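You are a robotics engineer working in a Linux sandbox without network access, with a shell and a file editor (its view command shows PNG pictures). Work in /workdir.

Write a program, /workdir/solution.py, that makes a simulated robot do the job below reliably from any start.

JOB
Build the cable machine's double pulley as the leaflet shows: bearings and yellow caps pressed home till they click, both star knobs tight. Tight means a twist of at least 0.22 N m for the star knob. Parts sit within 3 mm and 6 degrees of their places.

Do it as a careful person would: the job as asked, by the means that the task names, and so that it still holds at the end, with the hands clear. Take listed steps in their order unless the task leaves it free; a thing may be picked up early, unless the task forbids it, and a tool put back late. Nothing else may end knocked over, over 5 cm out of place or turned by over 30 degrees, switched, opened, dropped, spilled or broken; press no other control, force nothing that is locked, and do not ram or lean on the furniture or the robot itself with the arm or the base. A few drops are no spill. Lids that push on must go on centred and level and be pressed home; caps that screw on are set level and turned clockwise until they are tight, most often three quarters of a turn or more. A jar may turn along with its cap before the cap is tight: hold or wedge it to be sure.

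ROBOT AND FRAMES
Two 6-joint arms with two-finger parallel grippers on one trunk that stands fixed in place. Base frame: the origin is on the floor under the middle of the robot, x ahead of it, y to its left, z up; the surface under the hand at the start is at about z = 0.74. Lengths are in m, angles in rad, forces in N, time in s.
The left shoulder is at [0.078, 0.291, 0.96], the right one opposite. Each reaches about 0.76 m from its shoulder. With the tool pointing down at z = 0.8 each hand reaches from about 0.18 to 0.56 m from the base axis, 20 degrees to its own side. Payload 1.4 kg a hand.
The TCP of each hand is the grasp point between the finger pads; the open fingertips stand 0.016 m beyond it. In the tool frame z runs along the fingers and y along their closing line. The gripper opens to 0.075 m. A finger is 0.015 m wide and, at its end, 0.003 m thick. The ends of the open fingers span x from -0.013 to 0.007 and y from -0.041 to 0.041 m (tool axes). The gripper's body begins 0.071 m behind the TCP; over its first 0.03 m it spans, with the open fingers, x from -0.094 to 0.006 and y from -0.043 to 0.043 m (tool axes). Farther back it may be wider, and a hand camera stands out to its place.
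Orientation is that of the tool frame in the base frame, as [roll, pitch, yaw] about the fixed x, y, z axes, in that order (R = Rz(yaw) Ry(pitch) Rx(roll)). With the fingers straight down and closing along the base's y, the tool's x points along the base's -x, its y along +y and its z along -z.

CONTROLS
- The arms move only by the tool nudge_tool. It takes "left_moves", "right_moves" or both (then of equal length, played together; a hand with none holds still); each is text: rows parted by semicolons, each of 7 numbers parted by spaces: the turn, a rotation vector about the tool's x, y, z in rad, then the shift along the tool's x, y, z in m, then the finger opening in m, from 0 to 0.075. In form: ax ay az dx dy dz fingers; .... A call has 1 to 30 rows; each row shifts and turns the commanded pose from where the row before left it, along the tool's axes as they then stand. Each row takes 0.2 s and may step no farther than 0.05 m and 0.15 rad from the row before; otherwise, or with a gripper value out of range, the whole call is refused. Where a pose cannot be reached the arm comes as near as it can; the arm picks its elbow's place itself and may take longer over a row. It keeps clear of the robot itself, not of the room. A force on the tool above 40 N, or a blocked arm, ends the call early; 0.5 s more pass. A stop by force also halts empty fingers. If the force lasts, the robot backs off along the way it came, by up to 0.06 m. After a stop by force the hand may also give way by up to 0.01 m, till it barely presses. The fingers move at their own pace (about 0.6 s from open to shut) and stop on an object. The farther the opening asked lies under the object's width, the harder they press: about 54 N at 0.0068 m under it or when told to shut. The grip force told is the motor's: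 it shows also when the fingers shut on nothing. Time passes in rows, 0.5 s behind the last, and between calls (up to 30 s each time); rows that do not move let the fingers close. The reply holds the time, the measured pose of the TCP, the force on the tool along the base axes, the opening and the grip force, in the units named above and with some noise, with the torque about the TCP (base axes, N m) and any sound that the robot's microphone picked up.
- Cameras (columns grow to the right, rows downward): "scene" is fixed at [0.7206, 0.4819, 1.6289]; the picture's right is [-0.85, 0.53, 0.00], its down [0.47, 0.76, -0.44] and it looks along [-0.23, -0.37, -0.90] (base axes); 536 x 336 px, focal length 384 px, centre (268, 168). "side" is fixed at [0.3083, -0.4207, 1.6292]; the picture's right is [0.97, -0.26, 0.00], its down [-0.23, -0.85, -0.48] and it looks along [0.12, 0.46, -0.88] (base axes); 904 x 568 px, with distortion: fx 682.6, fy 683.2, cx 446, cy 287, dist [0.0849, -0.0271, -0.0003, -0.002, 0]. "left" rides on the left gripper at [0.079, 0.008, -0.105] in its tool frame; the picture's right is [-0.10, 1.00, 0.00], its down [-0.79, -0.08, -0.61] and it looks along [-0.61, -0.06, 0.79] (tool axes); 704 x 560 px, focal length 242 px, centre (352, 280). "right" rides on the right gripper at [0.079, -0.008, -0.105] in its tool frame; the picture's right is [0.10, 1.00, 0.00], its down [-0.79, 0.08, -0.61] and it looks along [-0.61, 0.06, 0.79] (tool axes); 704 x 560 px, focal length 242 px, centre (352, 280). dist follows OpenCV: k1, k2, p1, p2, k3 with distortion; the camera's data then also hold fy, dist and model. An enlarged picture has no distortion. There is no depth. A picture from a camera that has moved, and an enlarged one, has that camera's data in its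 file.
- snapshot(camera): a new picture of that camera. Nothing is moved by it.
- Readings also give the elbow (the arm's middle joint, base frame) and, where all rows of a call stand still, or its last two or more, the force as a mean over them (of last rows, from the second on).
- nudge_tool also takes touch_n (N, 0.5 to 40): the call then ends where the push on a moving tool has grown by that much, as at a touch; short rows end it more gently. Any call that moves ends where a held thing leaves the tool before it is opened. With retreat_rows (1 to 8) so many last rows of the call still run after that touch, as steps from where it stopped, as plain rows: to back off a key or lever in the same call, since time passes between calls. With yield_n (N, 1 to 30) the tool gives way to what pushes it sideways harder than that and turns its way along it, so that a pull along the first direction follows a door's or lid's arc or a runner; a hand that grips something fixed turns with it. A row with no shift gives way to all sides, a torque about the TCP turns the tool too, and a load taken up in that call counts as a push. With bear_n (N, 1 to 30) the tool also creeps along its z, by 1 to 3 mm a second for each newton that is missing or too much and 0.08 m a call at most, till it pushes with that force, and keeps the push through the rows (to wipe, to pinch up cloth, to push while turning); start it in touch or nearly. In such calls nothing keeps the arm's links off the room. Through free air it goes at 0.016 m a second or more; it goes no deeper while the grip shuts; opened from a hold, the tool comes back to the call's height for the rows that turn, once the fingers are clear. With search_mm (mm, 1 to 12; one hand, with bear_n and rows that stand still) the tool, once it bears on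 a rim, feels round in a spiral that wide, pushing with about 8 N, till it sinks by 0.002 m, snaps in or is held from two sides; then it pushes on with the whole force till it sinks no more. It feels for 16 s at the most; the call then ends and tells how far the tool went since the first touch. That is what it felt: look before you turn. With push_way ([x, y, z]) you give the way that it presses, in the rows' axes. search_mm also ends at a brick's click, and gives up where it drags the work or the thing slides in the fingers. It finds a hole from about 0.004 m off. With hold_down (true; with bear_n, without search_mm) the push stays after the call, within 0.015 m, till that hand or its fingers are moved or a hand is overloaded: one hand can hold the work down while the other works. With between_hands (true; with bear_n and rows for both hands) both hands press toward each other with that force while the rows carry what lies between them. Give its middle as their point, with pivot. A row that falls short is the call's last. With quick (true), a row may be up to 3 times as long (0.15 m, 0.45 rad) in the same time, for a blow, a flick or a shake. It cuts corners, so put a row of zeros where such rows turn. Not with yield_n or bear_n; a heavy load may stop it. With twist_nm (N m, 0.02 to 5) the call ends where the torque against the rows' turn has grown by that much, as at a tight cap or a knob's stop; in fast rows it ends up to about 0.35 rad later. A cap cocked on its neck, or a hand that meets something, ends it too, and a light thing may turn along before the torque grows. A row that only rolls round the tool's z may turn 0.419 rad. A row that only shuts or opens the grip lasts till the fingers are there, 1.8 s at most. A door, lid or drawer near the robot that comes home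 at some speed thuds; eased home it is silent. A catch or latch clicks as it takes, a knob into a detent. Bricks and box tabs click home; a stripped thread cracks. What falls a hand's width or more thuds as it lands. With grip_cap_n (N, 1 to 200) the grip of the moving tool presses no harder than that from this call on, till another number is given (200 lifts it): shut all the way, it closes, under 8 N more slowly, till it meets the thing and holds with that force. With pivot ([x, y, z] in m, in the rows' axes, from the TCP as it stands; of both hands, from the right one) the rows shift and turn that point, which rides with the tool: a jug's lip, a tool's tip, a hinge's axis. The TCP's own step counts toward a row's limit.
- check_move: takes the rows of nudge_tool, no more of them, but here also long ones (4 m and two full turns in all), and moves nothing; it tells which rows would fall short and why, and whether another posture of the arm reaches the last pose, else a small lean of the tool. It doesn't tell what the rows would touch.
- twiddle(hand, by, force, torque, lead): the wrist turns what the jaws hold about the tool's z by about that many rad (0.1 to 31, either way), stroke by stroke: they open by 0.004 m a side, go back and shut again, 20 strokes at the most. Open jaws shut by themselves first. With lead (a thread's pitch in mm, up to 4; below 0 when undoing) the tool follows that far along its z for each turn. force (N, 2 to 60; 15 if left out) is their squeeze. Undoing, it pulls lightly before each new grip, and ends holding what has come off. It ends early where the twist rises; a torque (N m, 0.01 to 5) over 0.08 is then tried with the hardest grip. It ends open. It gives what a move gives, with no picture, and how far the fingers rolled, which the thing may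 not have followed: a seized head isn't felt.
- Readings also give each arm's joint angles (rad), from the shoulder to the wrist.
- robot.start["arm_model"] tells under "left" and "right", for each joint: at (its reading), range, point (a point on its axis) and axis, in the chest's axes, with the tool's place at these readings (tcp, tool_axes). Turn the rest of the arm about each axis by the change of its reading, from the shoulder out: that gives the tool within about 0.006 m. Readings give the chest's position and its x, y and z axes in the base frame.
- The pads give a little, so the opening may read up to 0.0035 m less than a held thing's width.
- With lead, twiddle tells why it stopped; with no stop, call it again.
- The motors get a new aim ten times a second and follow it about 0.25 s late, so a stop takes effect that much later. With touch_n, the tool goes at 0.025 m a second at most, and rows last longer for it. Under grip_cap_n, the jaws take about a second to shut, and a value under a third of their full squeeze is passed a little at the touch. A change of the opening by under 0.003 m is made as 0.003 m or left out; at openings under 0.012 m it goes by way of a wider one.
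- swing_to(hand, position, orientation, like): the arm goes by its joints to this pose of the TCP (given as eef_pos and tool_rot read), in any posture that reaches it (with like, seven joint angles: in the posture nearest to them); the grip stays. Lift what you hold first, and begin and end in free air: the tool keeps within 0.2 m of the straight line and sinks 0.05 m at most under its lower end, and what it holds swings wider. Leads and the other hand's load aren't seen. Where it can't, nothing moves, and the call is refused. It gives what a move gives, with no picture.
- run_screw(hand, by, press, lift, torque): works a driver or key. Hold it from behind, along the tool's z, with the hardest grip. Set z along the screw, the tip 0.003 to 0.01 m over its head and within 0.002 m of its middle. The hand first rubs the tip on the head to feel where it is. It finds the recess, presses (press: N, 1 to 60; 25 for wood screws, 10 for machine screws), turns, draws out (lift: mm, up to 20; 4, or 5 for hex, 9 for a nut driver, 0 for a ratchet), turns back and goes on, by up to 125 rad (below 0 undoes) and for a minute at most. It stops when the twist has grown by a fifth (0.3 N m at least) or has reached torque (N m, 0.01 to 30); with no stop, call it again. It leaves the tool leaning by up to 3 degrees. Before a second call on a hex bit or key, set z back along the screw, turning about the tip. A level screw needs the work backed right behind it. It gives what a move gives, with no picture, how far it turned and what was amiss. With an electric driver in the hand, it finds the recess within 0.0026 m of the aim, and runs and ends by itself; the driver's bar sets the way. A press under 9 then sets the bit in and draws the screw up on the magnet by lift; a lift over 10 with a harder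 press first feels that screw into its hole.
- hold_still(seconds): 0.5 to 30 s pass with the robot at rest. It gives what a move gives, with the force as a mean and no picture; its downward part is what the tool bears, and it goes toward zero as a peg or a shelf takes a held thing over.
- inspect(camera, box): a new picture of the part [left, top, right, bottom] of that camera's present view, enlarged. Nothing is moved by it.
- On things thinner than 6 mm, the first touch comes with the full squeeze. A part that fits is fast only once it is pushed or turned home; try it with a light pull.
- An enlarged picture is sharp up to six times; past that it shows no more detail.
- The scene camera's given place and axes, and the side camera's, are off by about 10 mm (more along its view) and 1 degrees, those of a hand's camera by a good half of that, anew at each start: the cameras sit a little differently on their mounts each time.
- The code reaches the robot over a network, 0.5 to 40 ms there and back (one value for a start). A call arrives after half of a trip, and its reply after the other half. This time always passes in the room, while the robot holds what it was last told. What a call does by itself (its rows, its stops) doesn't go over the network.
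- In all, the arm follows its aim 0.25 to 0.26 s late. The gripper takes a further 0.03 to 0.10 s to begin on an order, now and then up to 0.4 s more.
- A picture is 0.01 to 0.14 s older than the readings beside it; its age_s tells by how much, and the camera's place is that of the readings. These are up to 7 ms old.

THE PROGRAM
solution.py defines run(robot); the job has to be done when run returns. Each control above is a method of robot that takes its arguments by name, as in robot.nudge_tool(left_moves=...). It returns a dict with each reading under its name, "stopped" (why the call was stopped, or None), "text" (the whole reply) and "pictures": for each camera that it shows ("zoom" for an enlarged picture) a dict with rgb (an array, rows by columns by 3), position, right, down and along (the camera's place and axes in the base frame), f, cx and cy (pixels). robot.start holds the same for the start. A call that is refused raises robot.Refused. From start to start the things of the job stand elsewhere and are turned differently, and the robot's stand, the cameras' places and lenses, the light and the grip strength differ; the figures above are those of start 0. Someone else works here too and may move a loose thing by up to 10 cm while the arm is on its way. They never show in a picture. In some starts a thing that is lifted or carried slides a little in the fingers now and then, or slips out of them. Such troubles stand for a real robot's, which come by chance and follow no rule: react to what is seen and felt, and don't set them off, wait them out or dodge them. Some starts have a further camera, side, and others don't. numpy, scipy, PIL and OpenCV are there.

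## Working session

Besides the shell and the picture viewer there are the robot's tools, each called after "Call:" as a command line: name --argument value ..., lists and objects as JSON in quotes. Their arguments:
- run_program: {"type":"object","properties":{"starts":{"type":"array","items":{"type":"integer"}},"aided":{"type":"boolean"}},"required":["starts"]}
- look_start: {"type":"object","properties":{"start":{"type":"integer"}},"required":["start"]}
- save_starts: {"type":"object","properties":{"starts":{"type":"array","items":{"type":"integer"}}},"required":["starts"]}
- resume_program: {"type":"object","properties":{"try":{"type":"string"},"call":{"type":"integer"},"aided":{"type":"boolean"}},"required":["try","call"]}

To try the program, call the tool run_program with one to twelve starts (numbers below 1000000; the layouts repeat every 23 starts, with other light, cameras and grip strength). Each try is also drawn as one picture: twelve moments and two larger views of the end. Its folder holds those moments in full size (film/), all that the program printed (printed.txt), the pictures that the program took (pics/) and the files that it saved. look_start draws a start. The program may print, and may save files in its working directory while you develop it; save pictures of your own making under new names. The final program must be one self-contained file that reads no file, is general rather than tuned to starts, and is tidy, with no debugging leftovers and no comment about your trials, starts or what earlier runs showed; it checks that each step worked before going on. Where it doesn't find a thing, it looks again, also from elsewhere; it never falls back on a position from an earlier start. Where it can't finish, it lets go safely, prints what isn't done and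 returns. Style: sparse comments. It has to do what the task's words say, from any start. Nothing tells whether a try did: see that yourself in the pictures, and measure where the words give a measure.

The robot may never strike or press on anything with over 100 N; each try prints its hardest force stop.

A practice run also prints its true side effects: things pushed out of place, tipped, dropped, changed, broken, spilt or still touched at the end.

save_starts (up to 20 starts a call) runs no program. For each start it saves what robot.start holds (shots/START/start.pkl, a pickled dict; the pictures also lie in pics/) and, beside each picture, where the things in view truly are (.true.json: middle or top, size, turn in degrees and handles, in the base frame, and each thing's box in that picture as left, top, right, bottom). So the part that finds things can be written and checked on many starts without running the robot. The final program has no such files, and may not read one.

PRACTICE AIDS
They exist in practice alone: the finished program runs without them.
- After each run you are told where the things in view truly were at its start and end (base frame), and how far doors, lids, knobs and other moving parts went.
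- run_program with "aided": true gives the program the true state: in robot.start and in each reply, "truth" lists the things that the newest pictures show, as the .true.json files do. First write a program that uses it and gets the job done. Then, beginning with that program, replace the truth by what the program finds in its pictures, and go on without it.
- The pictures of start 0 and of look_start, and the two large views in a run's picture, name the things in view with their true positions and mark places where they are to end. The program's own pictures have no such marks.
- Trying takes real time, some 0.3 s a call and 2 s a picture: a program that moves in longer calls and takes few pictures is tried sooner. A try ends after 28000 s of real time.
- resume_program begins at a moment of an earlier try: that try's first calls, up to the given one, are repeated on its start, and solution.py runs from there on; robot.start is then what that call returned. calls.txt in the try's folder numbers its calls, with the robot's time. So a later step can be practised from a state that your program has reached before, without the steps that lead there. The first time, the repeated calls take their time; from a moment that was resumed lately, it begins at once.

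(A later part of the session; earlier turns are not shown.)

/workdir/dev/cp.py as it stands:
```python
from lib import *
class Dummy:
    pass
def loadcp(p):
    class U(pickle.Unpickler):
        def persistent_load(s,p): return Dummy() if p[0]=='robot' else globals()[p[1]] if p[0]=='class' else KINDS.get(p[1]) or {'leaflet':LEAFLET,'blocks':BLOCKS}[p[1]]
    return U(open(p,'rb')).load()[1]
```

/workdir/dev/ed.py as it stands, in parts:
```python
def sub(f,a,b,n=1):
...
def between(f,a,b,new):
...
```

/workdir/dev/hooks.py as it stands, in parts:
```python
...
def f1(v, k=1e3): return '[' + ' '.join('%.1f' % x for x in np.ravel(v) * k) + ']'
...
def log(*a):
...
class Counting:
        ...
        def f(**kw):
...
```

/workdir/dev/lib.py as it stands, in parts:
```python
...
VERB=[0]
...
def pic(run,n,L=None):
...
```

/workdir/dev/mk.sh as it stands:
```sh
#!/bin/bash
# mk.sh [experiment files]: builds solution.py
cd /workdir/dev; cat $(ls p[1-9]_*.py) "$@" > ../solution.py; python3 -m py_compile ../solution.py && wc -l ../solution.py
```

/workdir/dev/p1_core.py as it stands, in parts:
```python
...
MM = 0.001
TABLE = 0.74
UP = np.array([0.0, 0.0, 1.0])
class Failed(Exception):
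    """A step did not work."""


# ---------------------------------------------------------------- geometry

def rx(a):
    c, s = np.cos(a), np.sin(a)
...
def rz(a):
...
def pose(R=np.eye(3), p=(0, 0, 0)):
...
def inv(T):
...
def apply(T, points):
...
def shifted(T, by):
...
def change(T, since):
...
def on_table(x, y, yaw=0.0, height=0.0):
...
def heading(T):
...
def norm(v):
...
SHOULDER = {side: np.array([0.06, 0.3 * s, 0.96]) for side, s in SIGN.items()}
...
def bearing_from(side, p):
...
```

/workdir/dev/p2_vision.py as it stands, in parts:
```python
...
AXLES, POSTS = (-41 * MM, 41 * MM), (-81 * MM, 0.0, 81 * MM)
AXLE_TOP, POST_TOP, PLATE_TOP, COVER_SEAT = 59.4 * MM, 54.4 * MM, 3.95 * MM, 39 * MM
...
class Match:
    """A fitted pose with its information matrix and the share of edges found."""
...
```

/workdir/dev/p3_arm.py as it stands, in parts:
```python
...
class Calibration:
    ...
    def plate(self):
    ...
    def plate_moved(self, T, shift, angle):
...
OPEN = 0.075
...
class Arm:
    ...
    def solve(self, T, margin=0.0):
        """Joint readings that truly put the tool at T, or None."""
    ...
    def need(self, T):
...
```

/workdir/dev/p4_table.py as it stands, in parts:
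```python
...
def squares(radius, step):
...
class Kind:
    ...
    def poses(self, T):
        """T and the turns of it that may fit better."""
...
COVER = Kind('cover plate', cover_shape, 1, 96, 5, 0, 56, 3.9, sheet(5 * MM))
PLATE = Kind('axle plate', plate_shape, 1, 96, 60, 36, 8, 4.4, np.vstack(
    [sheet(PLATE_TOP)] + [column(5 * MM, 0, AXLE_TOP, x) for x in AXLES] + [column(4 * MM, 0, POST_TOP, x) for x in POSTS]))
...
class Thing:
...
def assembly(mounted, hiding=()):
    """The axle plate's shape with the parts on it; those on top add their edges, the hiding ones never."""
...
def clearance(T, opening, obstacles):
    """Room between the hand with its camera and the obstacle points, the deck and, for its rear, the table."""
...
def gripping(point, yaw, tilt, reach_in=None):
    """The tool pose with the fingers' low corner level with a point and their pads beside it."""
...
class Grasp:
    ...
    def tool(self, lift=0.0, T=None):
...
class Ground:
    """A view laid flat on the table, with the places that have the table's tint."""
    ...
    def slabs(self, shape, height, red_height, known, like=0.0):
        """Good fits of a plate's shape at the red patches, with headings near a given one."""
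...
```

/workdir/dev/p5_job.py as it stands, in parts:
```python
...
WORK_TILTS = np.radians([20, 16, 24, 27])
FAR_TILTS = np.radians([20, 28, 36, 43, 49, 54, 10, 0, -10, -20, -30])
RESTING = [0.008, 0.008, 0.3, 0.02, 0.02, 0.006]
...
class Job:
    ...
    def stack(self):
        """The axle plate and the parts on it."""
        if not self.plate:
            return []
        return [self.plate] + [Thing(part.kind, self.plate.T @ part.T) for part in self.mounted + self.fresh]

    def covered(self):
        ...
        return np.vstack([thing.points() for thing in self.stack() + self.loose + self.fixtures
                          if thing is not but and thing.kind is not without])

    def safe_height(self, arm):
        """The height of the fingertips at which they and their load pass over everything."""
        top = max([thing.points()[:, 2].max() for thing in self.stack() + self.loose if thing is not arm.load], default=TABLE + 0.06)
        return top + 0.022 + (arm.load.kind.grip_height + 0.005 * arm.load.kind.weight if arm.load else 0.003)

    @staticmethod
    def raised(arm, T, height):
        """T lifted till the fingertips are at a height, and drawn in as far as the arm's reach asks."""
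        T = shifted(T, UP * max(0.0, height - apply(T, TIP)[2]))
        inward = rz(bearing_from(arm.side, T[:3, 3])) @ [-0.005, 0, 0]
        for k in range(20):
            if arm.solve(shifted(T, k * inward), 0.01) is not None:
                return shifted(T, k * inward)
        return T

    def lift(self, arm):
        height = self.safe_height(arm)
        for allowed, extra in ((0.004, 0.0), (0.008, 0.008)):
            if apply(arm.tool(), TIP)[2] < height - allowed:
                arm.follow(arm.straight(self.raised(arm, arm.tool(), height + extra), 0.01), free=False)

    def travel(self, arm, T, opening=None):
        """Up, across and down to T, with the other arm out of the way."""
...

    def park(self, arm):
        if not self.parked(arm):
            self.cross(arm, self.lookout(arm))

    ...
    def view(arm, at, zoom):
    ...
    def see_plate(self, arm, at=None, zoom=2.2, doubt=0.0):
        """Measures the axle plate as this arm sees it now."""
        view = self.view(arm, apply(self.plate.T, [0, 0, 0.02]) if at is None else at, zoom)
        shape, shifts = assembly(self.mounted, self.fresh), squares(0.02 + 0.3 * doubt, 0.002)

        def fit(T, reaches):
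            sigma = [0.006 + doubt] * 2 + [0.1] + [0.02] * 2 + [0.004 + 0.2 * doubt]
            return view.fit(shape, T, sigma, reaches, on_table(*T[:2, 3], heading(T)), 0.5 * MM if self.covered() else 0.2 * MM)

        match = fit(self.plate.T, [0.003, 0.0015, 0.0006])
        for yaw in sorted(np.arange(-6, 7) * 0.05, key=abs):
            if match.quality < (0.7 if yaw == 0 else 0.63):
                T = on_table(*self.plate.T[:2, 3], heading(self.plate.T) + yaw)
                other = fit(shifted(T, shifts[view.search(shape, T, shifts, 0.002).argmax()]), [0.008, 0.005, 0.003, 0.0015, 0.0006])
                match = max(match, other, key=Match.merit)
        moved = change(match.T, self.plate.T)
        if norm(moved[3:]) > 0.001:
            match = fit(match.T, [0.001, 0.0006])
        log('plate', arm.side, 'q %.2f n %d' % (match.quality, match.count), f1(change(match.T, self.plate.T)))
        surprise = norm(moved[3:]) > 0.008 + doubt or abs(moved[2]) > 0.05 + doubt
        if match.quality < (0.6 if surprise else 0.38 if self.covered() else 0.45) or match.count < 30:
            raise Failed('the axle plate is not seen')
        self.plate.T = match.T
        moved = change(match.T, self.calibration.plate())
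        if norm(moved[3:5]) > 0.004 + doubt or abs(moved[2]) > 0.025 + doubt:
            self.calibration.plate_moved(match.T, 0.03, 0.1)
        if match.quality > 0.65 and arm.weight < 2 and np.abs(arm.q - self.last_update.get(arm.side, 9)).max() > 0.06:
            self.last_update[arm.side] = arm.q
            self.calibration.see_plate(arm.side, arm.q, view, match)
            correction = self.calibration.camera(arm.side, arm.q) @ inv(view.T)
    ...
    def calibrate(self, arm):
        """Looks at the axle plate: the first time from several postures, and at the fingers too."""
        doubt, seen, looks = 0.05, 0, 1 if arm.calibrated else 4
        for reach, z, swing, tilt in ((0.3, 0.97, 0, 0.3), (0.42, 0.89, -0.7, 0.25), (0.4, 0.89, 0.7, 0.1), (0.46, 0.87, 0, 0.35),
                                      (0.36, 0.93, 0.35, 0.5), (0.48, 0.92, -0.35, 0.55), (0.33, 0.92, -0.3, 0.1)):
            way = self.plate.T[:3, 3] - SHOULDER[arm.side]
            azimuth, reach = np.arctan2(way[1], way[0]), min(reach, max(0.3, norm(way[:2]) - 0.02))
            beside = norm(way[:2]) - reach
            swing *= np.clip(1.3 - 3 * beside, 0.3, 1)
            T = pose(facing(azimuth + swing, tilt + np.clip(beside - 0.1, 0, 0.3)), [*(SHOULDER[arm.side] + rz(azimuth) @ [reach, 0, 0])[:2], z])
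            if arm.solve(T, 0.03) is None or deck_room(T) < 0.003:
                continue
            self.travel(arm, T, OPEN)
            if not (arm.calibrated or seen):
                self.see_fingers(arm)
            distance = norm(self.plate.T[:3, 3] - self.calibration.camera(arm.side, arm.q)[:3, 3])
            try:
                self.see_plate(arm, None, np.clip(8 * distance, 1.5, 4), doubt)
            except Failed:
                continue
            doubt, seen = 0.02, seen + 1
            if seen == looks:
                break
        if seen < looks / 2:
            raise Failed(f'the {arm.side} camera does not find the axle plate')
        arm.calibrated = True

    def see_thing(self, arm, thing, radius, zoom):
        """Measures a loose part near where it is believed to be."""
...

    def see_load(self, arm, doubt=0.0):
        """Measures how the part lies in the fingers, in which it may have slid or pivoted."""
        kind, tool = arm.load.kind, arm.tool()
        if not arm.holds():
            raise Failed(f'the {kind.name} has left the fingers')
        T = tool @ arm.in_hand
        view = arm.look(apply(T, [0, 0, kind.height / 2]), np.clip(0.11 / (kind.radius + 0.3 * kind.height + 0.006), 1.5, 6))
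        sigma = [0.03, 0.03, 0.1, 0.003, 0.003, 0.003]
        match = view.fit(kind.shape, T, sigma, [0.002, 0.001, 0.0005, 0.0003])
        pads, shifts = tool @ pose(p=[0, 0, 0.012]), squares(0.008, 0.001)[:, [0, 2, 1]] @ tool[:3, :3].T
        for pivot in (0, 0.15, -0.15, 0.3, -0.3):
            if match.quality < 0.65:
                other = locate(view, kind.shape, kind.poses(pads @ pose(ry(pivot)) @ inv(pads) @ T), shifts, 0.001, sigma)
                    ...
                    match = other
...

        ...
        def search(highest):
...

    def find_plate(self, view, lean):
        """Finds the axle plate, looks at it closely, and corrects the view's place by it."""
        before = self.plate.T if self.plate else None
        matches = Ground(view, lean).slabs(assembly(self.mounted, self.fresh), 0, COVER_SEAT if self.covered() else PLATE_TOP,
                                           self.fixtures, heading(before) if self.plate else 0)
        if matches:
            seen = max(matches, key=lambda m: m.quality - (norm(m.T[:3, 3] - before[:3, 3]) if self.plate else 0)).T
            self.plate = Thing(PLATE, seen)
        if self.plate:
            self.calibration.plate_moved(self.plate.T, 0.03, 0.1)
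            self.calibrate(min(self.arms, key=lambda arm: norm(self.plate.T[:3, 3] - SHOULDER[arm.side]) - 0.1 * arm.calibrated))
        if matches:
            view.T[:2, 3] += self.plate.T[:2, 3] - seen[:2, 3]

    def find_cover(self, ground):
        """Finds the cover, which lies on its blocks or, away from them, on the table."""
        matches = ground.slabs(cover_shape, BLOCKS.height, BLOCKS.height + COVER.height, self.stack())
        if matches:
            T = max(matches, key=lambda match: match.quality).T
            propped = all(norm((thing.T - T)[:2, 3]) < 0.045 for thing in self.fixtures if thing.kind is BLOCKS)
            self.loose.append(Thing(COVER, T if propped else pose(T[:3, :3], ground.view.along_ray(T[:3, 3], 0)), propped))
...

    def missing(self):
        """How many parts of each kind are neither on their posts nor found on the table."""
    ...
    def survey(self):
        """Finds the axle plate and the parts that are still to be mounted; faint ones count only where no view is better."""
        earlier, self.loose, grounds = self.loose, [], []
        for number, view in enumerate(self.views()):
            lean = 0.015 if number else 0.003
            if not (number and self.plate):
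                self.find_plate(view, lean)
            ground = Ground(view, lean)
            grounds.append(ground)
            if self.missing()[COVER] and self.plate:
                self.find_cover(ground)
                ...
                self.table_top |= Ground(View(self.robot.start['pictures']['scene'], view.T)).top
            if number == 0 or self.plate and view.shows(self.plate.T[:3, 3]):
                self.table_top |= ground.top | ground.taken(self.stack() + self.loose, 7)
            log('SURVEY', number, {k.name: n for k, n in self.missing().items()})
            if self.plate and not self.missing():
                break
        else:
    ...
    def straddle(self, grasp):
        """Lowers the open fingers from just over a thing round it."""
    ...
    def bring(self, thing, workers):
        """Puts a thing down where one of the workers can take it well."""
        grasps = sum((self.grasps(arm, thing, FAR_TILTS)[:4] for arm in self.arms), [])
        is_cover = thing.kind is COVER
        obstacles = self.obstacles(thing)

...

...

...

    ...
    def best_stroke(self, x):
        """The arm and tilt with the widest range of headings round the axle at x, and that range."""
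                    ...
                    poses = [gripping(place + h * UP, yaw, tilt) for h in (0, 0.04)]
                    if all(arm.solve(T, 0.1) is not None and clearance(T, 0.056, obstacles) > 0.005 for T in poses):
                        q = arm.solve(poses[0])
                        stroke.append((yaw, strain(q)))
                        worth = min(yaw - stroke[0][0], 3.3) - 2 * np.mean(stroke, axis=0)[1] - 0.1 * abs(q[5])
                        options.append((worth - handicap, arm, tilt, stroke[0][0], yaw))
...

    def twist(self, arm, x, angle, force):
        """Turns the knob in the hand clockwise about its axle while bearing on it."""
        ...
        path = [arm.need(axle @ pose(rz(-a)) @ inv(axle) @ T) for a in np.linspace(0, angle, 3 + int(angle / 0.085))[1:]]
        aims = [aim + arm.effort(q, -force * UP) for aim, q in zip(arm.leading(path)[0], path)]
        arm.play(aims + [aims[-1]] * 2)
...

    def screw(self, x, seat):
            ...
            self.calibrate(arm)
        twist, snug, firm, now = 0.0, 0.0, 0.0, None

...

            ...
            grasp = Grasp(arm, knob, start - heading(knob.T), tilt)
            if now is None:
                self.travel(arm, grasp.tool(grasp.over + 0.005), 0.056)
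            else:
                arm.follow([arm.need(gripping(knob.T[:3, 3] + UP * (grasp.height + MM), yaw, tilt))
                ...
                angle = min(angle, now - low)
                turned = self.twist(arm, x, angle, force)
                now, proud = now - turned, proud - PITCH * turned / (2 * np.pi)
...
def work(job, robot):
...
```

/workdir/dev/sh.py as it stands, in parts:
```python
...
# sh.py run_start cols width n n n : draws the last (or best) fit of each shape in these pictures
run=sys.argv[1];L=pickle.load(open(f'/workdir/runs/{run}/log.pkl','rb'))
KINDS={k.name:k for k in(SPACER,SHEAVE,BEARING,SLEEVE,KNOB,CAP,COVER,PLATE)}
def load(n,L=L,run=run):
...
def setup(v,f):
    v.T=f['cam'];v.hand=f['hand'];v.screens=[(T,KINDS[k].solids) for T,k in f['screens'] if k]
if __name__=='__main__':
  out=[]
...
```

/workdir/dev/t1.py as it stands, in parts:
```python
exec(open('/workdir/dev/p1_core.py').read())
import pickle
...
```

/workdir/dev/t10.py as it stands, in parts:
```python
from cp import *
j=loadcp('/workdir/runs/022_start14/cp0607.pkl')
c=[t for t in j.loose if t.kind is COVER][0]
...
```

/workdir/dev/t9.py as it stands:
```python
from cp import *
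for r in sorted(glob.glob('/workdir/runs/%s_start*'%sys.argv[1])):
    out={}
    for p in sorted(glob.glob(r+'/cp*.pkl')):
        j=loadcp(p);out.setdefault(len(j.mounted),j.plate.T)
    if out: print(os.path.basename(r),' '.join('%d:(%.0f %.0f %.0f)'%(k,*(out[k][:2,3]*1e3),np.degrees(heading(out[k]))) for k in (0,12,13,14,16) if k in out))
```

```bash
cd /workdir/dev; cat > t12.py <<'E'
from sh import *
def test(run,n,rad,zs,step):
    L=pickle.load(open(f'/workdir/runs/{run}/log.pkl','rb'));view,p=load(n,L,run);f=p['fits'][0];setup(view,f);T0=f['T0'];doubt=.05
    shape=assembly([]);shifts=np.vstack([squares(rad,step)+z*UP for z in zs])
    def fit(T, reaches):
        sigma = [0.006 + doubt] * 2 + [0.1] + [0.02] * 2 + [0.004 + 0.2 * doubt]
        return view.fit(shape, T, sigma, reaches, on_table(*T[:2, 3], heading(T)), 0.2 * MM)
    match = fit(T0, [0.003, 0.0015, 0.0006]);t=time.time()
    for yaw in sorted(np.arange(-6, 7) * 0.05, key=abs):
        if match.quality < (0.7 if yaw == 0 else 0.63):
            T = on_table(*T0[:2, 3], heading(T0) + yaw)
            other = fit(shifted(T, shifts[view.search(shape, T, shifts, step).argmax()]), [0.008, 0.005, 0.003, 0.0015, 0.0006])
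            match = max(match, other, key=Match.merit)
    match = fit(match.T, [0.001, 0.0006])
    return '%.2f %s %.1fs'%(match.quality,f1(change(match.T,T0)[2:]),time.time()-t)
if __name__=='__main__':
  for run,ns in (('022_start22',(2,4,6,8,10,12,14)),('022_start14',(3,8,10,12))):
    for n in ns: print(run,n,'|',test(run,n,.07,(0,),.002),'|',test(run,n,.07,(0,),.003),'|',test(run,n,.07,(-.012,0,.012),.003),flush=True)
E
python3 t12.py 022_start22; grep -h -A0 "plate \(left\|right\) q 0.[0-4]" ../runs/02[012]_start*/out.txt | awk -F/ '$1<130' | wc -l;  for f in ../runs/02[01]_start*/out.txt ../runs/022_start{12,13,15,16,17,18,20,21}/out.txt; do grep -H "plate \(left\|right\) q 0.[0-5]" $f | awk -F'[:/]' '$5<130' | cut -c9-120; done
```

```text
022_start22 2 | 0.25 [-78.8 -55.0 5.7 -0.0] 4.9s | 0.25 [-67.5 -47.4 4.4 -10.2] 2.5s | 0.76 [-29.7 -35.8 3.1 -22.4] 1.0s
022_start22 4 | 0.81 [-43.5 -31.3 -3.2 -14.6] 0.7s | 0.81 [-45.4 -31.4 -3.3 -14.6] 2.1s | 0.81 [-43.4 -31.3 -3.2 -14.6] 0.5s
022_start22 6 | 0.84 [-43.6 -37.4 -2.9 -15.4] 0.3s | 0.84 [-43.6 -37.4 -2.9 -15.4] 0.2s | 0.84 [-43.7 -37.4 -2.9 -15.4] 0.4s
022_start22 8 | 0.29 [-77.2 -37.4 -1.9 -4.4] 4.2s | 0.40 [-39.8 -32.2 -2.1 -9.1] 2.3s | 0.75 [-45.4 -32.5 -1.5 -13.9] 1.0s
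022_start22 10 | 0.22 [206.3 -68.0 -54.4 -1.4] 4.1s | 0.23 [-65.6 -60.2 -22.4 3.1] 2.3s | 0.31 [-159.7 74.5 54.7 8.3] 5.7s
022_start22 12 | 0.36 [-27.0 -27.9 2.7 -11.1] 4.4s | 0.37 [-26.7 -27.9 2.7 -11.1] 2.3s | 0.80 [-26.6 -27.8 3.5 -14.8] 0.6s
022_start22 14 | 0.50 [-43.5 -37.0 -5.2 -16.7] 3.5s | 0.51 [-46.7 -35.8 -6.1 -18.0] 1.9s | 0.78 [-44.6 -36.8 -5.0 -18.4] 0.5s
022_start14 3 | 0.45 [10.5 2.1 6.9 -11.3] 4.0s | 0.47 [10.8 3.3 5.7 -11.3] 2.2s | 0.55 [9.0 5.2 3.6 -13.5] 5.4s
022_start14 8 | 0.30 [-76.3 -32.9 -48.4 -13.6] 4.3s | 0.26 [-59.7 -33.0 -53.6 -6.5] 2.3s | 0.38 [-60.3 -31.8 -44.5 -21.5] 5.6s
022_start14 10 | 0.72 [-53.4 -24.6 -32.1 -12.1] 0.6s | 0.72 [-53.5 -24.6 -32.1 -12.2] 0.3s | 0.73 [-53.4 -24.6 -32.1 -12.2] 0.9s
022_start14 12 | 0.74 [-52.1 -25.6 -37.6 -10.7] 0.3s | 0.74 [-52.1 -25.6 -37.6 -10.7] 0.2s | 0.74 [-52.2 -25.6 -37.6 -10.7] 0.5s
92
020_start27/out.txt:17/3 plate left q 0.34 n 150 [30.2 -27.4 -64.4 39.1 -9.5 -3.4]
020_start5/out.txt:17/3 plate left q 0.31 n 132 [1.7 23.6 -20.6 -16.1 30.7 -11.9]
021_start54/out.txt:94/20 plate right q 0.48 n 221 [5.7 -40.1 6.4 -34.9 39.5 -4.0]
022_start12/out.txt:17/3 plate left q 0.42 n 188 [1.5 1.6 -77.4 -2.1 0.2 4.3]
022_start21/out.txt:17/3 plate left q 0.39 n 175 [38.0 5.6 -4.2 13.7 36.0 -12.4]
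```

```bash
cd /workdir/dev; cat > t13.py <<'E'
from sh import *
import re
def test(view,T0,rad,zs,step,reaches):
    doubt=.05
    shape=assembly([]);shifts=np.vstack([squares(rad,step)+z*UP for z in zs])
    def fit(T, reaches):
        sigma = [0.006 + doubt] * 2 + [0.1] + [0.02] * 2 + [0.004 + 0.2 * doubt]
        return view.fit(shape, T, sigma, reaches, on_table(*T[:2, 3], heading(T)), 0.2 * MM)
    match = fit(T0, [0.003, 0.0015, 0.0006]);t=time.time()
    for yaw in sorted(np.arange(-6, 7) * 0.05, key=abs):
        if match.quality < (0.7 if yaw == 0 else 0.63):
            T = on_table(*T0[:2, 3], heading(T0) + yaw)
            other = fit(shifted(T, shifts[view.search(shape, T, shifts, step).argmax()]), reaches)
            match = max(match, other, key=Match.merit)
    match = fit(match.T, [0.001, 0.0006])
    return '%.2f %s %.1fs'%(match.quality,f1(change(match.T,T0)[3:]),time.time()-t)
R=[0.008, 0.005, 0.003, 0.0015, 0.0006];R2=[.008,.008,.005,.005,.003,.003,.0015,.0006];Z=np.arange(-2,3)*.012
for run,ns in (('022_start22',(2,8,10,12,14)),('022_start14',(3,8)),('020_start27',(2,)),('020_start5',(2,)),('021_start54',(19,)),('022_start12',(2,)),('022_start21',(2,))):
    L=pickle.load(open(f'/workdir/runs/{run}/log.pkl','rb'))
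    for n in ns:
        view,p=load(n,L,run);f=p['fits'][0];setup(view,f)
        print(run,n,'|',test(view,f['T0'],.07,Z,.003,R),'|',test(view,f['T0'],.07,Z,.003,R2),'|',test(view,f['T0'],.07,Z,.004,R2),flush=True)
E
python3 t13.py 022_start22
```

```text
022_start22 2 | 0.79 [-35.7 3.0 -22.6] 1.0s | 0.76 [-35.8 3.1 -22.4] 0.7s | 0.76 [-35.8 3.1 -22.5] 0.5s
022_start22 8 | 0.75 [-32.5 -1.5 -13.9] 1.4s | 0.76 [-32.6 -1.3 -13.8] 0.7s | 0.76 [-32.6 -1.3 -13.8] 0.4s
022_start22 10 | 0.79 [-34.2 4.1 -21.4] 1.4s | 0.79 [-34.2 4.1 -21.4] 0.7s | 0.79 [-34.2 4.1 -21.4] 0.4s
022_start22 12 | 0.80 [-27.7 3.5 -14.8] 1.4s | 0.80 [-27.7 3.5 -14.8] 1.4s | 0.80 [-27.8 3.5 -14.7] 0.4s
022_start22 14 | 0.78 [-36.7 -5.2 -18.5] 0.8s | 0.78 [-36.7 -5.1 -18.5] 0.6s | 0.78 [-36.7 -5.1 -18.5] 0.4s
022_start14 3 | 0.82 [7.7 1.1 -13.8] 0.7s | 0.82 [7.7 1.1 -13.8] 0.6s | 0.56 [5.3 3.6 -13.5] 5.3s
022_start14 8 | 0.72 [-31.7 -41.6 -27.2] 0.9s | 0.71 [-31.7 -41.5 -27.2] 0.7s | 0.70 [-31.7 -41.5 -27.2] 0.4s
020_start27 2 | 0.75 [40.5 -11.2 10.8] 0.7s | 0.77 [38.8 -9.8 12.3] 0.7s | 0.77 [38.8 -9.8 12.3] 0.4s
020_start5 2 | 0.66 [-45.3 2.1 -8.0] 0.7s | 0.71 [-45.7 2.0 -6.7] 0.7s | 0.71 [-45.7 2.0 -6.7] 0.4s
021_start54 19 | 0.71 [-34.4 43.4 0.3] 0.7s | 0.71 [-34.4 43.4 0.4] 0.7s | 0.70 [-34.4 43.4 0.4] 0.5s
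022_start12 2 | 0.82 [-9.1 3.7 18.1] 0.7s | 0.82 [-9.1 3.7 18.1] 0.9s | 0.82 [-9.1 3.7 18.1] 0.4s
022_start21 2 | 0.73 [16.5 36.5 -17.3] 0.7s | 0.73 [16.5 36.5 -17.3] 0.8s | 0.73 [16.5 36.5 -17.3] 0.4s
```

```bash
cd /workdir/dev; cp -r /workdir/dev /workdir/dev_old4 2>/dev/null; cat ed.py; cat > x1.py <<'E'
from ed import *
f='p5_job.py'
sub(f,"""        shape, shifts = assembly(self.mounted, self.fresh), squares(0.02 + 0.3 * doubt, 0.002)
""","""        shape, step = assembly(self.mounted, self.fresh), 0.002 + 0.02 * doubt
        shifts = np.vstack([squares(0.02 + doubt, step) + 0.012 * k * UP for k in range(-int(45 * doubt), int(45 * doubt) + 1)])
""")
sub(f,"view.search(shape, T, shifts, 0.002).argmax()]), [0.008,","view.search(shape, T, shifts, step).argmax()]), [0.008,")
between(f,"    def find_plate(self, view, lean):","    def find_cover(",'''    def find_plate(self, view, lean):
        """Looks closely at each place where the axle plate may be, and corrects the view by it; tells whether it is found."""
        known = self.plate
        matches = Ground(view, lean).slabs(assembly(self.mounted, self.fresh), 0, COVER_SEAT if self.covered() else PLATE_TOP,
                                           self.fixtures, heading(known.T) if known else 0)
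        matches.sort(key=lambda match: (norm(match.T[:3, 3] - known.T[:3, 3]) if known else 0) - match.quality)
        for match in matches + [known] * bool(known):
            self.plate = Thing(PLATE, match.T)
            self.calibration.plate_moved(match.T, 0.03, 0.1)
            try:
                self.calibrate(self.nearest_arm(self.plate))
            except Unseen:
                continue
            if match is not known:
                view.T[:2, 3] += self.plate.T[:2, 3] - match.T[:2, 3]
            return True
        self.plate = known
        return False

''')
sub(f,"raise Failed(f'the {arm.side} camera does not find the axle plate')","raise Unseen(f'the {arm.side} camera does not find the axle plate')")
sub(f,"raise Failed('the axle plate is not seen')","raise Unseen('the axle plate is not seen')")
sub(f,"""            except Failed:
                continue
            doubt, seen""","""            except Unseen:
                continue
            doubt, seen""")
sub('p1_core.py','''    """A step did not work."""
''','''    """A step did not work."""


class Unseen(Failed):
    """The axle plate is not where it is looked for."""
''')
sub(f,"earlier, self.loose, grounds = self.loose, [], []","earlier, self.loose, grounds, found = self.loose, [], [], False")
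sub(f,"""            if not (number and self.plate):
                self.find_plate(view, lean)
""","""            found = found or self.find_plate(view, lean)
""")
sub(f,"if self.missing()[COVER] and self.plate:","if found and self.missing()[COVER]:")
sub(f,"if number == 0 or self.plate and view.shows","if number == 0 or found and view.shows")
sub(f,"            if self.plate and not self.missing():","            if found and not self.missing():")
sub(f,"""        if not self.plate:
            raise Failed('the axle plate is not found')""","""        if not found:
            raise Failed('the axle plate is not found')""")
sub(f,'''    def park(self, arm):''','''    def nearest_arm(self, thing):
        return min(self.arms, key=lambda arm: norm(thing.T[:3, 3] - SHOULDER[arm.side]) - 0.1 * arm.calibrated)

    def park(self, arm):''')
sub(f,"FAR_TILTS = np.radians([20, 28, 36, 43, 49, 54,","FAR_TILTS = np.radians([20, 28, 36, 43, 48, 51,")
sub(f,'''        """Puts a thing down where one of the workers can take it well."""
''','''        """Puts a thing down where one of the workers can take it well."""
        if min(norm((thing.T[:3, 3] - at)[:2]) for at in SHOULDER.values()) > 0.62:
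            self.look_closely(thing)
''')
sub(f,'''    def see_load(self''','''    def look_closely(self, thing):
        arm, place = self.nearest_arm(thing), thing.T[:3, 3]
        if not arm.calibrated:
            self.calibrate(arm)
        self.travel(arm, self.raised(arm, gripping(place, bearing_from(arm.side, place), 0.7), TABLE + 0.09), OPEN)
        self.see_thing(arm, thing, 0.03, 1.6 if thing.kind is COVER else 3)

    def see_load(self''')
between(f,"    def twist(self, arm, x, angle, force):","        aims = [aim + arm.effort",'''    @staticmethod
    def twist(arm, axle, angle, force):
        """Turns the knob in the hand clockwise while bearing on it, and steers it back to where its axle stood."""
        T = arm.tool()
        knob = pose(p=apply(T, arm.in_hand[:3, 3]))
        back = np.clip((axle - knob[:3, 3]) * [1, 1, 0], -0.008, 0.008)
        path = [arm.need(shifted(knob, s * back) @ pose(rz(-s * angle)) @ inv(knob) @ T)
                for s in np.linspace(0, 1, 3 + int(angle / 0.085))[1:]]
''')
sub(f,"twist, snug, firm, now = 0.0, 0.0, 0.0, None","twist, snug, firm, now, axle = 0.0, 0.0, 0.0, None, None")
sub(f,"""            if now is None:
                self.straddle(grasp)""","""            if now is None:
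                axle = knob.T[:3, 3]
                self.straddle(grasp)""")
sub(f,"turned = self.twist(arm, x, angle, force)","turned = self.twist(arm, axle, angle, force)")
sub(f,"""                    if all(arm.solve(T, 0.1) is not None and clearance(T, 0.056, obstacles) > 0.005 for T in poses):
                        q = arm.solve(poses[0])
""","""                    q = arm.solve(poses[0])
                    if all(arm.solve(T, 0.1) is not None and clearance(T, 0.056, obstacles) > 0.005 for T in poses) and q[2] > 0.8:
""")
E
python3 x1.py; cat > t14.py <<'E'
from cp import *
for r in sorted(glob.glob('/workdir/runs/02[12]_start*')):
    out={}
    for p in sorted(glob.glob(r+'/cp*.pkl')):
        j=loadcp(p);out.setdefault(len(j.mounted),j)
    if 12 in out:
        j=out[12];row=[]
        for x in AXLES:
            a,t,lo,hi=j.best_stroke(x);pl=apply(j.plate.T,[x,0,.0565])
            row.append('%s %.0f span %.0f q2 %.2f'%(a.side,np.degrees(t),np.degrees(hi-lo),min(a.solve(gripping(pl,y,t))[2] for y in np.linspace(lo,hi,20))))
        print(os.path.basename(r),f1(j.plate.T[:2,3]),row,flush=True)
E
python3 t14.py
```

```text
def sub(f,a,b,n=1):
    s=open(f).read(); assert s.count(a)>=1,(f,a); s=s.replace(a,b) if n==0 else s.replace(a,b,n); open(f,'w').write(s)
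def between(f,a,b,new):
    s=open(f).read(); i=s.index(a); j=s.index(b,i) if b else len(s); open(f,'w').write(s[:i]+new+s[j:])
021_start24 [313.9 99.3] ['left 6 span 190 q2 1.88', 'left 6 span 190 q2 2.03']
021_start32 [295.7 -5.1] ['left 6 span 190 q2 1.77', 'left 6 span 190 q2 1.48']
021_start54 [312.1 0.7] ['left 6 span 190 q2 1.45', 'left 6 span 190 q2 1.73']
021_start56 [315.5 -0.9] ['left 6 span 190 q2 1.41', 'left 6 span 190 q2 1.69']
022_start12 [442.7 -2.0] ['left 6 span 190 q2 1.07', 'right 6 span 190 q2 1.05']
022_start13 [280.1 49.7] ['right 6 span 190 q2 1.17', 'right 6 span 190 q2 1.70']
022_start15 [291.2 -59.8] ['right 6 span 190 q2 1.79', 'right 6 span 190 q2 2.01']
022_start16 [300.9 97.5] ['left 6 span 190 q2 2.03', 'right 6 span 190 q2 1.38']
022_start17 [387.9 1.3] ['left 6 span 190 q2 1.15', 'left 6 span 190 q2 1.29']
022_start18 [314.6 1.4] ['left 6 span 190 q2 1.71', 'left 6 span 190 q2 1.44']
022_start20 [310.4 2.7] ['left 6 span 190 q2 1.74', 'left 6 span 190 q2 1.47']
022_start21 [431.5 2.1] ['left 6 span 190 q2 1.17', 'right 6 span 190 q2 1.21']
```

```bash
cd /workdir/dev; ./mk.sh hooks.py e6.py; head -3 e6.py; cat > t15.py <<'E'
from lib import *
VERB[0]=1
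class R:
    start=pickle.load(open('/workdir/shots/0/start.pkl','rb'))
job=Job(R);job.views=lambda: iter([pic('022_start19',0)[0]]);n=[0]
def cal(a):
    print('calibrate',a.side,f1(job.plate.T[:2,3]));n[0]+=1
    if n[0]==1: raise Unseen('x')
job.calibrate=cal;job.survey();print(job.missing())
E
python3 t15.py | grep -v cand
```

```text
2040 ../solution.py
RESUME=[]
STEP_SET={}
def run(robot):
   slab [591.1 115.2] r 0.37 q 0.54 n 243
   slab [490.1 80.3] r 0.27 q 0.51 n 232
   slab [738.9 -51.2] r 0.18 q 0.21 n 99
   slab [733.0 29.4] r 0.15 q 0.23 n 105
calibrate left [591.1 115.2]
calibrate left [490.1 80.3]
   slab [592.1 115.8] r 0.37 q 0.70 n 179
   slab [738.1 -50.7] r 0.18 q 0.25 n 66
   slab [755.7 66.0] r 0.15 q 0.21 n 53
   slab [739.7 68.3] r 0.14 q 0.28 n 70
   leaflet [-12.0 3.9 -1289.3 121.1 -22.5 -15.6] q 1.00 n 98
SURVEY 0 {}
Counter()
```

Call:
run_program --starts '[36,37,42,45,44,35]'

```text
start 36: the program ran to its end; ended at 2208 s after 1314 calls; force stops 0; side effects: none; picture: runs/023_start36/film.png
truly, at the start (base frame, m): axle plate middle [0.502, 0.08, 0.77], turned -75.0 degrees; axle spacer middle [0.589, 0.144, 0.744], turned 76.0 degrees; axle spacer middle [0.448, 0.209, 0.744], turned -160.0 degrees; cable sheave middle [0.635, 0.207, 0.749], turned 72.0 degrees; axle spacer middle [0.297, 0.185, 0.744], turned -96.0 degrees; axle spacer middle [0.35, 0.228, 0.744], turned 64.0 degrees; cable sheave middle [0.525, 0.287, 0.749], turned -71.0 degrees; guard sleeve middle [0.413, 0.037, 0.757], turned -101.0 degrees; guard sleeve middle [0.368, 0.034, 0.757], turned -105.0 degrees; guard sleeve middle [0.495, -0.162, 0.757], turned -101.0 degrees; cover plate middle [0.612, 0.014, 0.756], turned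 -97.0 degrees; ball bearing middle [0.55, 0.412, 0.744], turned -72.0 degrees; star knob middle [0.442, -0.237, 0.752], turned -17.0 degrees; ball bearing middle [0.495, 0.372, 0.744], turned -73.0 degrees; star knob middle [0.648, -0.399, 0.752], turned -174.0 degrees; post cap middle [0.323, -0.02, 0.747], turned 41.0 degrees
truly, at the end (base frame, m): axle plate middle [0.26, 0.008, 0.77], turned -91.0 degrees; axle spacer middle [0.261, 0.049, 0.775], turned -2.0 degrees; axle spacer middle [0.26, -0.034, 0.749], turned 137.0 degrees; cable sheave middle [0.259, -0.033, 0.762], turned 9.0 degrees; axle spacer middle [0.259, -0.033, 0.775], turned -128.0 degrees; axle spacer middle [0.262, 0.048, 0.749], turned -13.0 degrees; cable sheave middle [0.261, 0.048, 0.762], turned -164.0 degrees; guard sleeve middle [0.263, 0.088, 0.762], turned -61.0 degrees; guard sleeve middle [0.26, 0.007, 0.762], turned -60.0 degrees; guard sleeve middle [0.258, -0.073, 0.762], turned -38.0 degrees; cover plate middle [0.261, 0.008, 0.782], turned -91.0 degrees; ball bearing middle [0.261, 0.048, 0.766], turned -179.0 degrees; star knob middle [0.261, 0.049, 0.796], turned 48.0 degrees; ball bearing middle [0.259, -0.033, 0.766], turned -179.0 degrees; star knob middle [0.259, -0.033, 0.796], turned -92.0 degrees; post cap middle [0.258, -0.073, 0.792], turned 23.0 degrees
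The double pulley is built.

start 37: the program ran to its end; ended at 2431 s after 1462 calls; force stops 0; side effects: none; picture: runs/023_start37/film.png
truly, at the start (base frame, m): axle plate middle [0.337, 0.059, 0.77], turned -43.0 degrees; axle spacer middle [0.466, 0.031, 0.744], turned 71.0 degrees; axle spacer middle [0.599, 0.365, 0.744], turned 62.0 degrees; cable sheave middle [0.394, 0.242, 0.749], turned -153.0 degrees; axle spacer middle [0.498, 0.3, 0.744], turned -5.0 degrees; axle spacer middle [0.572, 0.034, 0.744], turned 91.0 degrees; cable sheave middle [0.44, 0.357, 0.749], turned 98.0 degrees; guard sleeve middle [0.51, -0.304, 0.757], turned 13.0 degrees; guard sleeve middle [0.512, 0.155, 0.757], turned -109.0 degrees; guard sleeve middle [0.306, -0.299, 0.757], turned -10.0 degrees; cover plate middle [0.653, -0.001, 0.756], turned -90.0 degrees; ball bearing middle [0.573, 0.187, 0.744], turned 30.0 degrees; star knob middle [0.342, -0.09, 0.752], turned 54.0 degrees; ball bearing middle [0.642, 0.191, 0.744], turned -90.0 degrees; star knob middle [0.496, -0.081, 0.752], turned 10.0 degrees; post cap middle [0.579, -0.138, 0.747], turned -103.0 degrees
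truly, at the end (base frame, m): axle plate middle [0.267, -0.001, 0.77], turned -109.0 degrees; axle spacer middle [0.28, 0.038, 0.749], turned 97.0 degrees; axle spacer middle [0.279, 0.038, 0.775], turned -64.0 degrees; cable sheave middle [0.253, -0.039, 0.762], turned 114.0 degrees; axle spacer middle [0.253, -0.039, 0.749], turned -114.0 degrees; axle spacer middle [0.253, -0.04, 0.775], turned 17.0 degrees; cable sheave middle [0.28, 0.038, 0.762], turned -26.0 degrees; guard sleeve middle [0.293, 0.077, 0.762], turned 85.0 degrees; guard sleeve middle [0.241, -0.078, 0.762], turned 157.0 degrees; guard sleeve middle [0.267, 0.0, 0.762], turned 36.0 degrees; cover plate middle [0.266, -0.001, 0.782], turned -108.0 degrees; ball bearing middle [0.28, 0.038, 0.766], turned -63.0 degrees; star knob middle [0.254, -0.039, 0.796], turned 69.0 degrees; ball bearing middle [0.253, -0.039, 0.766], turned 162.0 degrees; star knob middle [0.28, 0.038, 0.796], turned 36.0 degrees; post cap middle [0.267, -0.001, 0.792], turned -43.0 degrees
The double pulley is built.

start 42: the program ran to its end; ended at 2190 s after 1330 calls; force stops 0; side effects: none; picture: runs/023_start42/film.png
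truly, at the start (base frame, m): axle plate middle [0.5, 0.085, 0.77], turned -88.0 degrees; axle spacer middle [0.483, 0.223, 0.744], turned -102.0 degrees; axle spacer middle [0.421, -0.043, 0.744], turned 73.0 degrees; cable sheave middle [0.388, 0.155, 0.749], turned -160.0 degrees; axle spacer middle [0.298, 0.203, 0.744], turned -91.0 degrees; axle spacer middle [0.615, 0.256, 0.744], turned -89.0 degrees; cable sheave middle [0.444, 0.48, 0.749], turned -160.0 degrees; guard sleeve middle [0.546, -0.278, 0.757], turned -58.0 degrees; guard sleeve middle [0.647, -0.067, 0.757], turned -163.0 degrees; guard sleeve middle [0.464, -0.078, 0.757], turned -52.0 degrees; cover plate middle [0.603, 0.122, 0.756], turned -107.0 degrees; ball bearing middle [0.4, 0.062, 0.744], turned -106.0 degrees; star knob middle [0.585, -0.133, 0.752], turned -88.0 degrees; ball bearing middle [0.323, 0.271, 0.744], turned -171.0 degrees; star knob middle [0.457, -0.249, 0.752], turned 41.0 degrees; post cap middle [0.423, -0.115, 0.747], turned -150.0 degrees
truly, at the end (base frame, m): axle plate middle [0.289, -0.072, 0.77], turned -77.0 degrees; axle spacer middle [0.299, -0.112, 0.749], turned -163.0 degrees; axle spacer middle [0.279, -0.032, 0.749], turned 42.0 degrees; cable sheave middle [0.279, -0.032, 0.762], turned 155.0 degrees; axle spacer middle [0.299, -0.112, 0.775], turned -117.0 degrees; axle spacer middle [0.279, -0.032, 0.775], turned -165.0 degrees; cable sheave middle [0.299, -0.112, 0.762], turned 88.0 degrees; guard sleeve middle [0.288, -0.072, 0.762], turned 39.0 degrees; guard sleeve middle [0.307, -0.151, 0.762], turned -88.0 degrees; guard sleeve middle [0.27, 0.007, 0.762], turned -83.0 degrees; cover plate middle [0.289, -0.072, 0.782], turned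 104.0 degrees; ball bearing middle [0.279, -0.032, 0.766], turned -132.0 degrees; star knob middle [0.299, -0.112, 0.796], turned 10.0 degrees; ball bearing middle [0.299, -0.112, 0.766], turned 168.0 degrees; star knob middle [0.28, -0.032, 0.796], turned 90.0 degrees; post cap middle [0.27, 0.007, 0.792], turned -76.0 degrees
The double pulley is built.

start 45: the program ran to its end; ended at 2244 s after 1320 calls; force stops 0; side effects: none; picture: runs/023_start45/film.png
truly, at the start (base frame, m): axle plate middle [0.53, 0.051, 0.77], turned -90.0 degrees; axle spacer middle [0.574, 0.213, 0.744], turned -107.0 degrees; axle spacer middle [0.382, 0.389, 0.744], turned 118.0 degrees; cable sheave middle [0.252, 0.295, 0.749], turned 167.0 degrees; axle spacer middle [0.4, 0.151, 0.744], turned 35.0 degrees; axle spacer middle [0.662, 0.232, 0.744], turned -117.0 degrees; cable sheave middle [0.532, 0.314, 0.749], turned 67.0 degrees; guard sleeve middle [0.522, -0.09, 0.757], turned -118.0 degrees; guard sleeve middle [0.615, -0.246, 0.757], turned 106.0 degrees; guard sleeve middle [0.601, 0.109, 0.757], turned 132.0 degrees; cover plate middle [0.669, 0.089, 0.756], turned -89.0 degrees; ball bearing middle [0.588, -0.106, 0.744], turned -142.0 degrees; star knob middle [0.591, -0.355, 0.752], turned -119.0 degrees; ball bearing middle [0.515, 0.519, 0.744], turned -126.0 degrees; star knob middle [0.642, -0.193, 0.752], turned -127.0 degrees; post cap middle [0.475, 0.165, 0.747], turned 118.0 degrees
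truly, at the end (base frame, m): axle plate middle [0.302, 0.014, 0.77], turned -106.0 degrees; axle spacer middle [0.313, 0.053, 0.775], turned 147.0 degrees; axle spacer middle [0.312, 0.053, 0.749], turned -4.0 degrees; cable sheave middle [0.291, -0.026, 0.762], turned -14.0 degrees; axle spacer middle [0.291, -0.027, 0.749], turned -56.0 degrees; axle spacer middle [0.29, -0.026, 0.775], turned 137.0 degrees; cable sheave middle [0.313, 0.053, 0.762], turned -43.0 degrees; guard sleeve middle [0.323, 0.091, 0.762], turned -75.0 degrees; guard sleeve middle [0.301, 0.013, 0.762], turned 178.0 degrees; guard sleeve middle [0.28, -0.065, 0.762], turned 31.0 degrees; cover plate middle [0.301, 0.014, 0.782], turned 74.0 degrees; ball bearing middle [0.291, -0.026, 0.766], turned -90.0 degrees; star knob middle [0.313, 0.053, 0.796], turned -58.0 degrees; ball bearing middle [0.313, 0.053, 0.766], turned 98.0 degrees; star knob middle [0.29, -0.026, 0.796], turned -75.0 degrees; post cap middle [0.302, 0.014, 0.792], turned 26.0 degrees
The double pulley is built.

start 44: the program ran to its end; ended at 1346 s after 872 calls; force stops 0; side effects: none; picture: runs/023_start44/film.png
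truly, at the start (base frame, m): axle plate middle [0.494, 0.07, 0.77], turned -88.0 degrees; axle spacer middle [0.391, 0.219, 0.744], turned -82.0 degrees; axle spacer middle [0.681, 0.267, 0.744], turned -145.0 degrees; cable sheave middle [0.476, 0.34, 0.749], turned -88.0 degrees; axle spacer middle [0.709, 0.405, 0.744], turned 172.0 degrees; axle spacer middle [0.411, 0.317, 0.744], turned 68.0 degrees; cable sheave middle [0.469, 0.245, 0.749], turned 67.0 degrees; guard sleeve middle [0.679, 0.026, 0.757], turned -32.0 degrees; guard sleeve middle [0.363, -0.005, 0.757], turned 18.0 degrees; guard sleeve middle [0.427, -0.195, 0.757], turned 61.0 degrees; cover plate middle [0.602, 0.083, 0.756], turned -91.0 degrees; ball bearing middle [0.597, -0.045, 0.744], turned -1.0 degrees; star knob middle [0.282, -0.032, 0.752], turned 69.0 degrees; ball bearing middle [0.363, 0.062, 0.744], turned 36.0 degrees; star knob middle [0.491, -0.233, 0.752], turned 179.0 degrees; post cap middle [0.56, -0.166, 0.747], turned 161.0 degrees
truly, at the end (base frame, m): axle plate middle [0.436, 0.018, 0.77], turned -88.0 degrees; axle spacer middle [0.434, 0.058, 0.749], turned -158.0 degrees; axle spacer middle [0.434, 0.059, 0.775], turned 128.0 degrees; cable sheave middle [0.434, 0.059, 0.762], turned 180.0 degrees; axle spacer middle [0.437, -0.024, 0.775], turned 56.0 degrees; axle spacer middle [0.438, -0.024, 0.749], turned -22.0 degrees; cable sheave middle [0.437, -0.023, 0.762], turned -25.0 degrees; guard sleeve middle [0.67, 0.001, 0.748], turned -36.0 degrees; guard sleeve middle [0.433, 0.099, 0.762], turned -27.0 degrees; guard sleeve middle [0.436, 0.017, 0.762], turned 132.0 degrees; cover plate middle [0.602, 0.083, 0.756], turned -91.0 degrees; ball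 bearing middle [0.437, -0.023, 0.766], turned 78.0 degrees; star knob middle [0.282, -0.032, 0.752], turned 69.0 degrees; ball bearing middle [0.434, 0.059, 0.766], turned -25.0 degrees; star knob middle [0.491, -0.233, 0.752], turned 179.0 degrees; post cap middle [0.56, -0.166, 0.747], turned 161.0 degrees
Not mounted: 1 x sleeve, 1 x cover plate, 2 x star knob, 3 x cap

start 35: the program ran to its end; ended at 2850 s after 1727 calls; force stops 0; side effects: none; picture: runs/023_start35/film.png
truly, at the start (base frame, m): axle plate middle [0.521, 0.101, 0.77], turned -69.0 degrees; axle spacer middle [0.34, 0.101, 0.744], turned 95.0 degrees; axle spacer middle [0.44, 0.434, 0.744], turned -27.0 degrees; cable sheave middle [0.277, 0.288, 0.749], turned 78.0 degrees; axle spacer middle [0.452, 0.307, 0.744], turned -45.0 degrees; axle spacer middle [0.589, 0.274, 0.744], turned 127.0 degrees; cable sheave middle [0.409, 0.226, 0.749], turned -77.0 degrees; guard sleeve middle [0.675, -0.171, 0.757], turned -90.0 degrees; guard sleeve middle [0.616, -0.084, 0.757], turned 116.0 degrees; guard sleeve middle [0.678, -0.056, 0.757], turned 112.0 degrees; cover plate middle [0.652, 0.079, 0.756], turned -95.0 degrees; ball bearing middle [0.406, 0.118, 0.744], turned 28.0 degrees; star knob middle [0.379, -0.307, 0.752], turned -35.0 degrees; ball bearing middle [0.498, 0.372, 0.744], turned -136.0 degrees; star knob middle [0.363, 0.005, 0.752], turned -144.0 degrees; post cap middle [0.416, -0.11, 0.747], turned -70.0 degrees
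truly, at the end (base frame, m): axle plate middle [0.461, -0.002, 0.77], turned -92.0 degrees; axle spacer middle [0.462, 0.039, 0.775], turned 123.0 degrees; axle spacer middle [0.46, -0.043, 0.775], turned -136.0 degrees; cable sheave middle [0.46, -0.043, 0.762], turned 113.0 degrees; axle spacer middle [0.46, -0.044, 0.749], turned -137.0 degrees; axle spacer middle [0.463, 0.039, 0.749], turned 34.0 degrees; cable sheave middle [0.462, 0.039, 0.762], turned -155.0 degrees; guard sleeve middle [0.458, -0.083, 0.762], turned -34.0 degrees; guard sleeve middle [0.464, 0.078, 0.762], turned 160.0 degrees; guard sleeve middle [0.461, -0.003, 0.762], turned 157.0 degrees; cover plate middle [0.461, -0.003, 0.782], turned -92.0 degrees; ball bearing middle [0.462, 0.039, 0.766], turned 60.0 degrees; star knob middle [0.462, 0.039, 0.796], turned 31.0 degrees; ball bearing middle [0.46, -0.043, 0.766], turned 119.0 degrees; star knob middle [0.459, -0.043, 0.796], turned 154.0 degrees; post cap middle [0.458, -0.083, 0.792], turned -27.0 degrees
The double pulley is built.
```

```bash
cd /workdir; for s in 36 37 42 45 44 35; do echo "== $s"; grep "FAILED\|CRASH\|blocked\|   ! [^h]\|thud" runs/023_start$s/out.txt | cut -c1-200 | head -14; done; cd dev; python3 t9.py 023
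```

```text
== 36
96/19 FAILED the spacer is not where it was ['mount', 'fetch', 'pick', 'measure', 'see_thing']
== 37
484/94 blocked [-5.8 0.1 2.3]
570/107 FAILED the cover plate is not between the fingers ['mount', 'fetch', 'bring', 'carry', 'pick', 'grip']
613/112 FAILED the cover plate is not between the fingers ['mount', 'fetch', 'bring', 'carry', 'pick', 'grip']
632/115 FAILED there is no way to move the cover plate ['mount', 'fetch', 'bring', 'carry']
650/118 FAILED there is no way to move the cover plate ['mount', 'fetch', 'bring', 'carry']
668/121 FAILED there is no way to move the cover plate ['mount', 'fetch', 'bring', 'carry']
== 42
117/26 FAILED the spacer is not where it was ['mount', 'fetch', 'pick', 'measure', 'see_thing']
252/51    ! stopped in row 6 (left hand): the held thing left the tool; the commanded pose is now the measured one
252/51 FAILED stopped in row 6 (left hand): the held thing left the tool; the commanded pose is now the measured one ['mount', 'thread', 'lift', 'follow', '_logged', 'play']
== 45
== 44
509/105 FAILED the right arm does not reach ['mount', 'fetch', 'bring', 'carry', 'pick', 'straddle', 'poised', 'need']
557/111 FAILED the sleeve is not between the fingers ['mount', 'fetch', 'bring', 'carry', 'pick', 'grip']
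614/118 FAILED no sleeve can be fetched ['mount', 'fetch']
666/125 FAILED no sleeve can be fetched ['mount', 'fetch']
721/133 FAILED the sleeve is not where it was ['mount', 'fetch', 'bring', 'look_closely', 'see_thing']
776/140 FAILED no sleeve can be fetched ['mount', 'fetch']
824/147 FAILED no sleeve can be fetched ['mount', 'fetch']
872/154 FAILED no sleeve can be fetched ['mount', 'fetch']
== 35
176/34 FAILED the sheave is not where it was ['mount', 'fetch', 'pick', 'measure', 'see_thing']
222/44    ! stopped in row 8 (right hand): the held thing left the tool; the commanded pose is now the measured one
222/44 FAILED stopped in row 8 (right hand): the held thing left the tool; the commanded pose is now the measured one ['mount', 'thread', 'travel', 'cross', 'follow', '_logged', 'play']
333/62    ! stopped in row 7 (left hand): the held thing left the tool; the commanded pose is now the measured one
333/62 FAILED stopped in row 7 (left hand): the held thing left the tool; the commanded pose is now the measured one ['mount', 'thread', 'lift', 'follow', '_logged', 'play']
757/137 blocked [5.8 -0.8 -2.3]
782/139 blocked [5.9 0.6 -1.7]
800/141 blocked [6.2 0.9 -2.9]
806/143    ! stopped in row 7 (left hand): the held thing left the tool; the commanded pose is now the measured one
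806/143 FAILED stopped in row 7 (left hand): the held thing left the tool; the commanded pose is now the measured one ['mount', 'thread', 'align', 'follow', '_logged', 'play']
841/148    ! stopped in row 3 (left hand): the held thing left the tool; the commanded pose is now the measured one
841/148 FAILED stopped in row 3 (left hand): the held thing left the tool; the commanded pose is now the measured one ['mount', 'fetch', 'bring', 'carry', 'put_down', 'travel', 'cross', 'lift', 'follo
870/152 FAILED the cover plate is not between the fingers ['mount', 'fetch', 'pick', 'grip']
1518/204 FAILED the star knob is not between the fingers ['mount', 'screw', 'grip']
023_start35 0:(439 -2 -91) 12:(443 2 -89) 13:(446 -5 -91) 14:(446 3 -90) 16:(447 2 -90)
023_start36 0:(262 3 -90) 12:(260 3 -91) 13:(262 3 -93) 14:(261 3 -92) 16:(264 5 -92)
023_start37 0:(286 4 -106) 12:(285 5 -106) 13:(285 0 -106) 14:(285 -2 -108) 16:(283 0 -108)
023_start42 0:(287 -73 -75) 12:(288 -72 -75) 13:(287 -70 -75) 14:(286 -71 -76) 16:(288 -71 -76)
023_start44 0:(437 2 -90)
023_start45 0:(314 3 -106) 12:(311 5 -106) 13:(307 3 -106) 14:(309 4 -107) 16:(309 6 -107)
```

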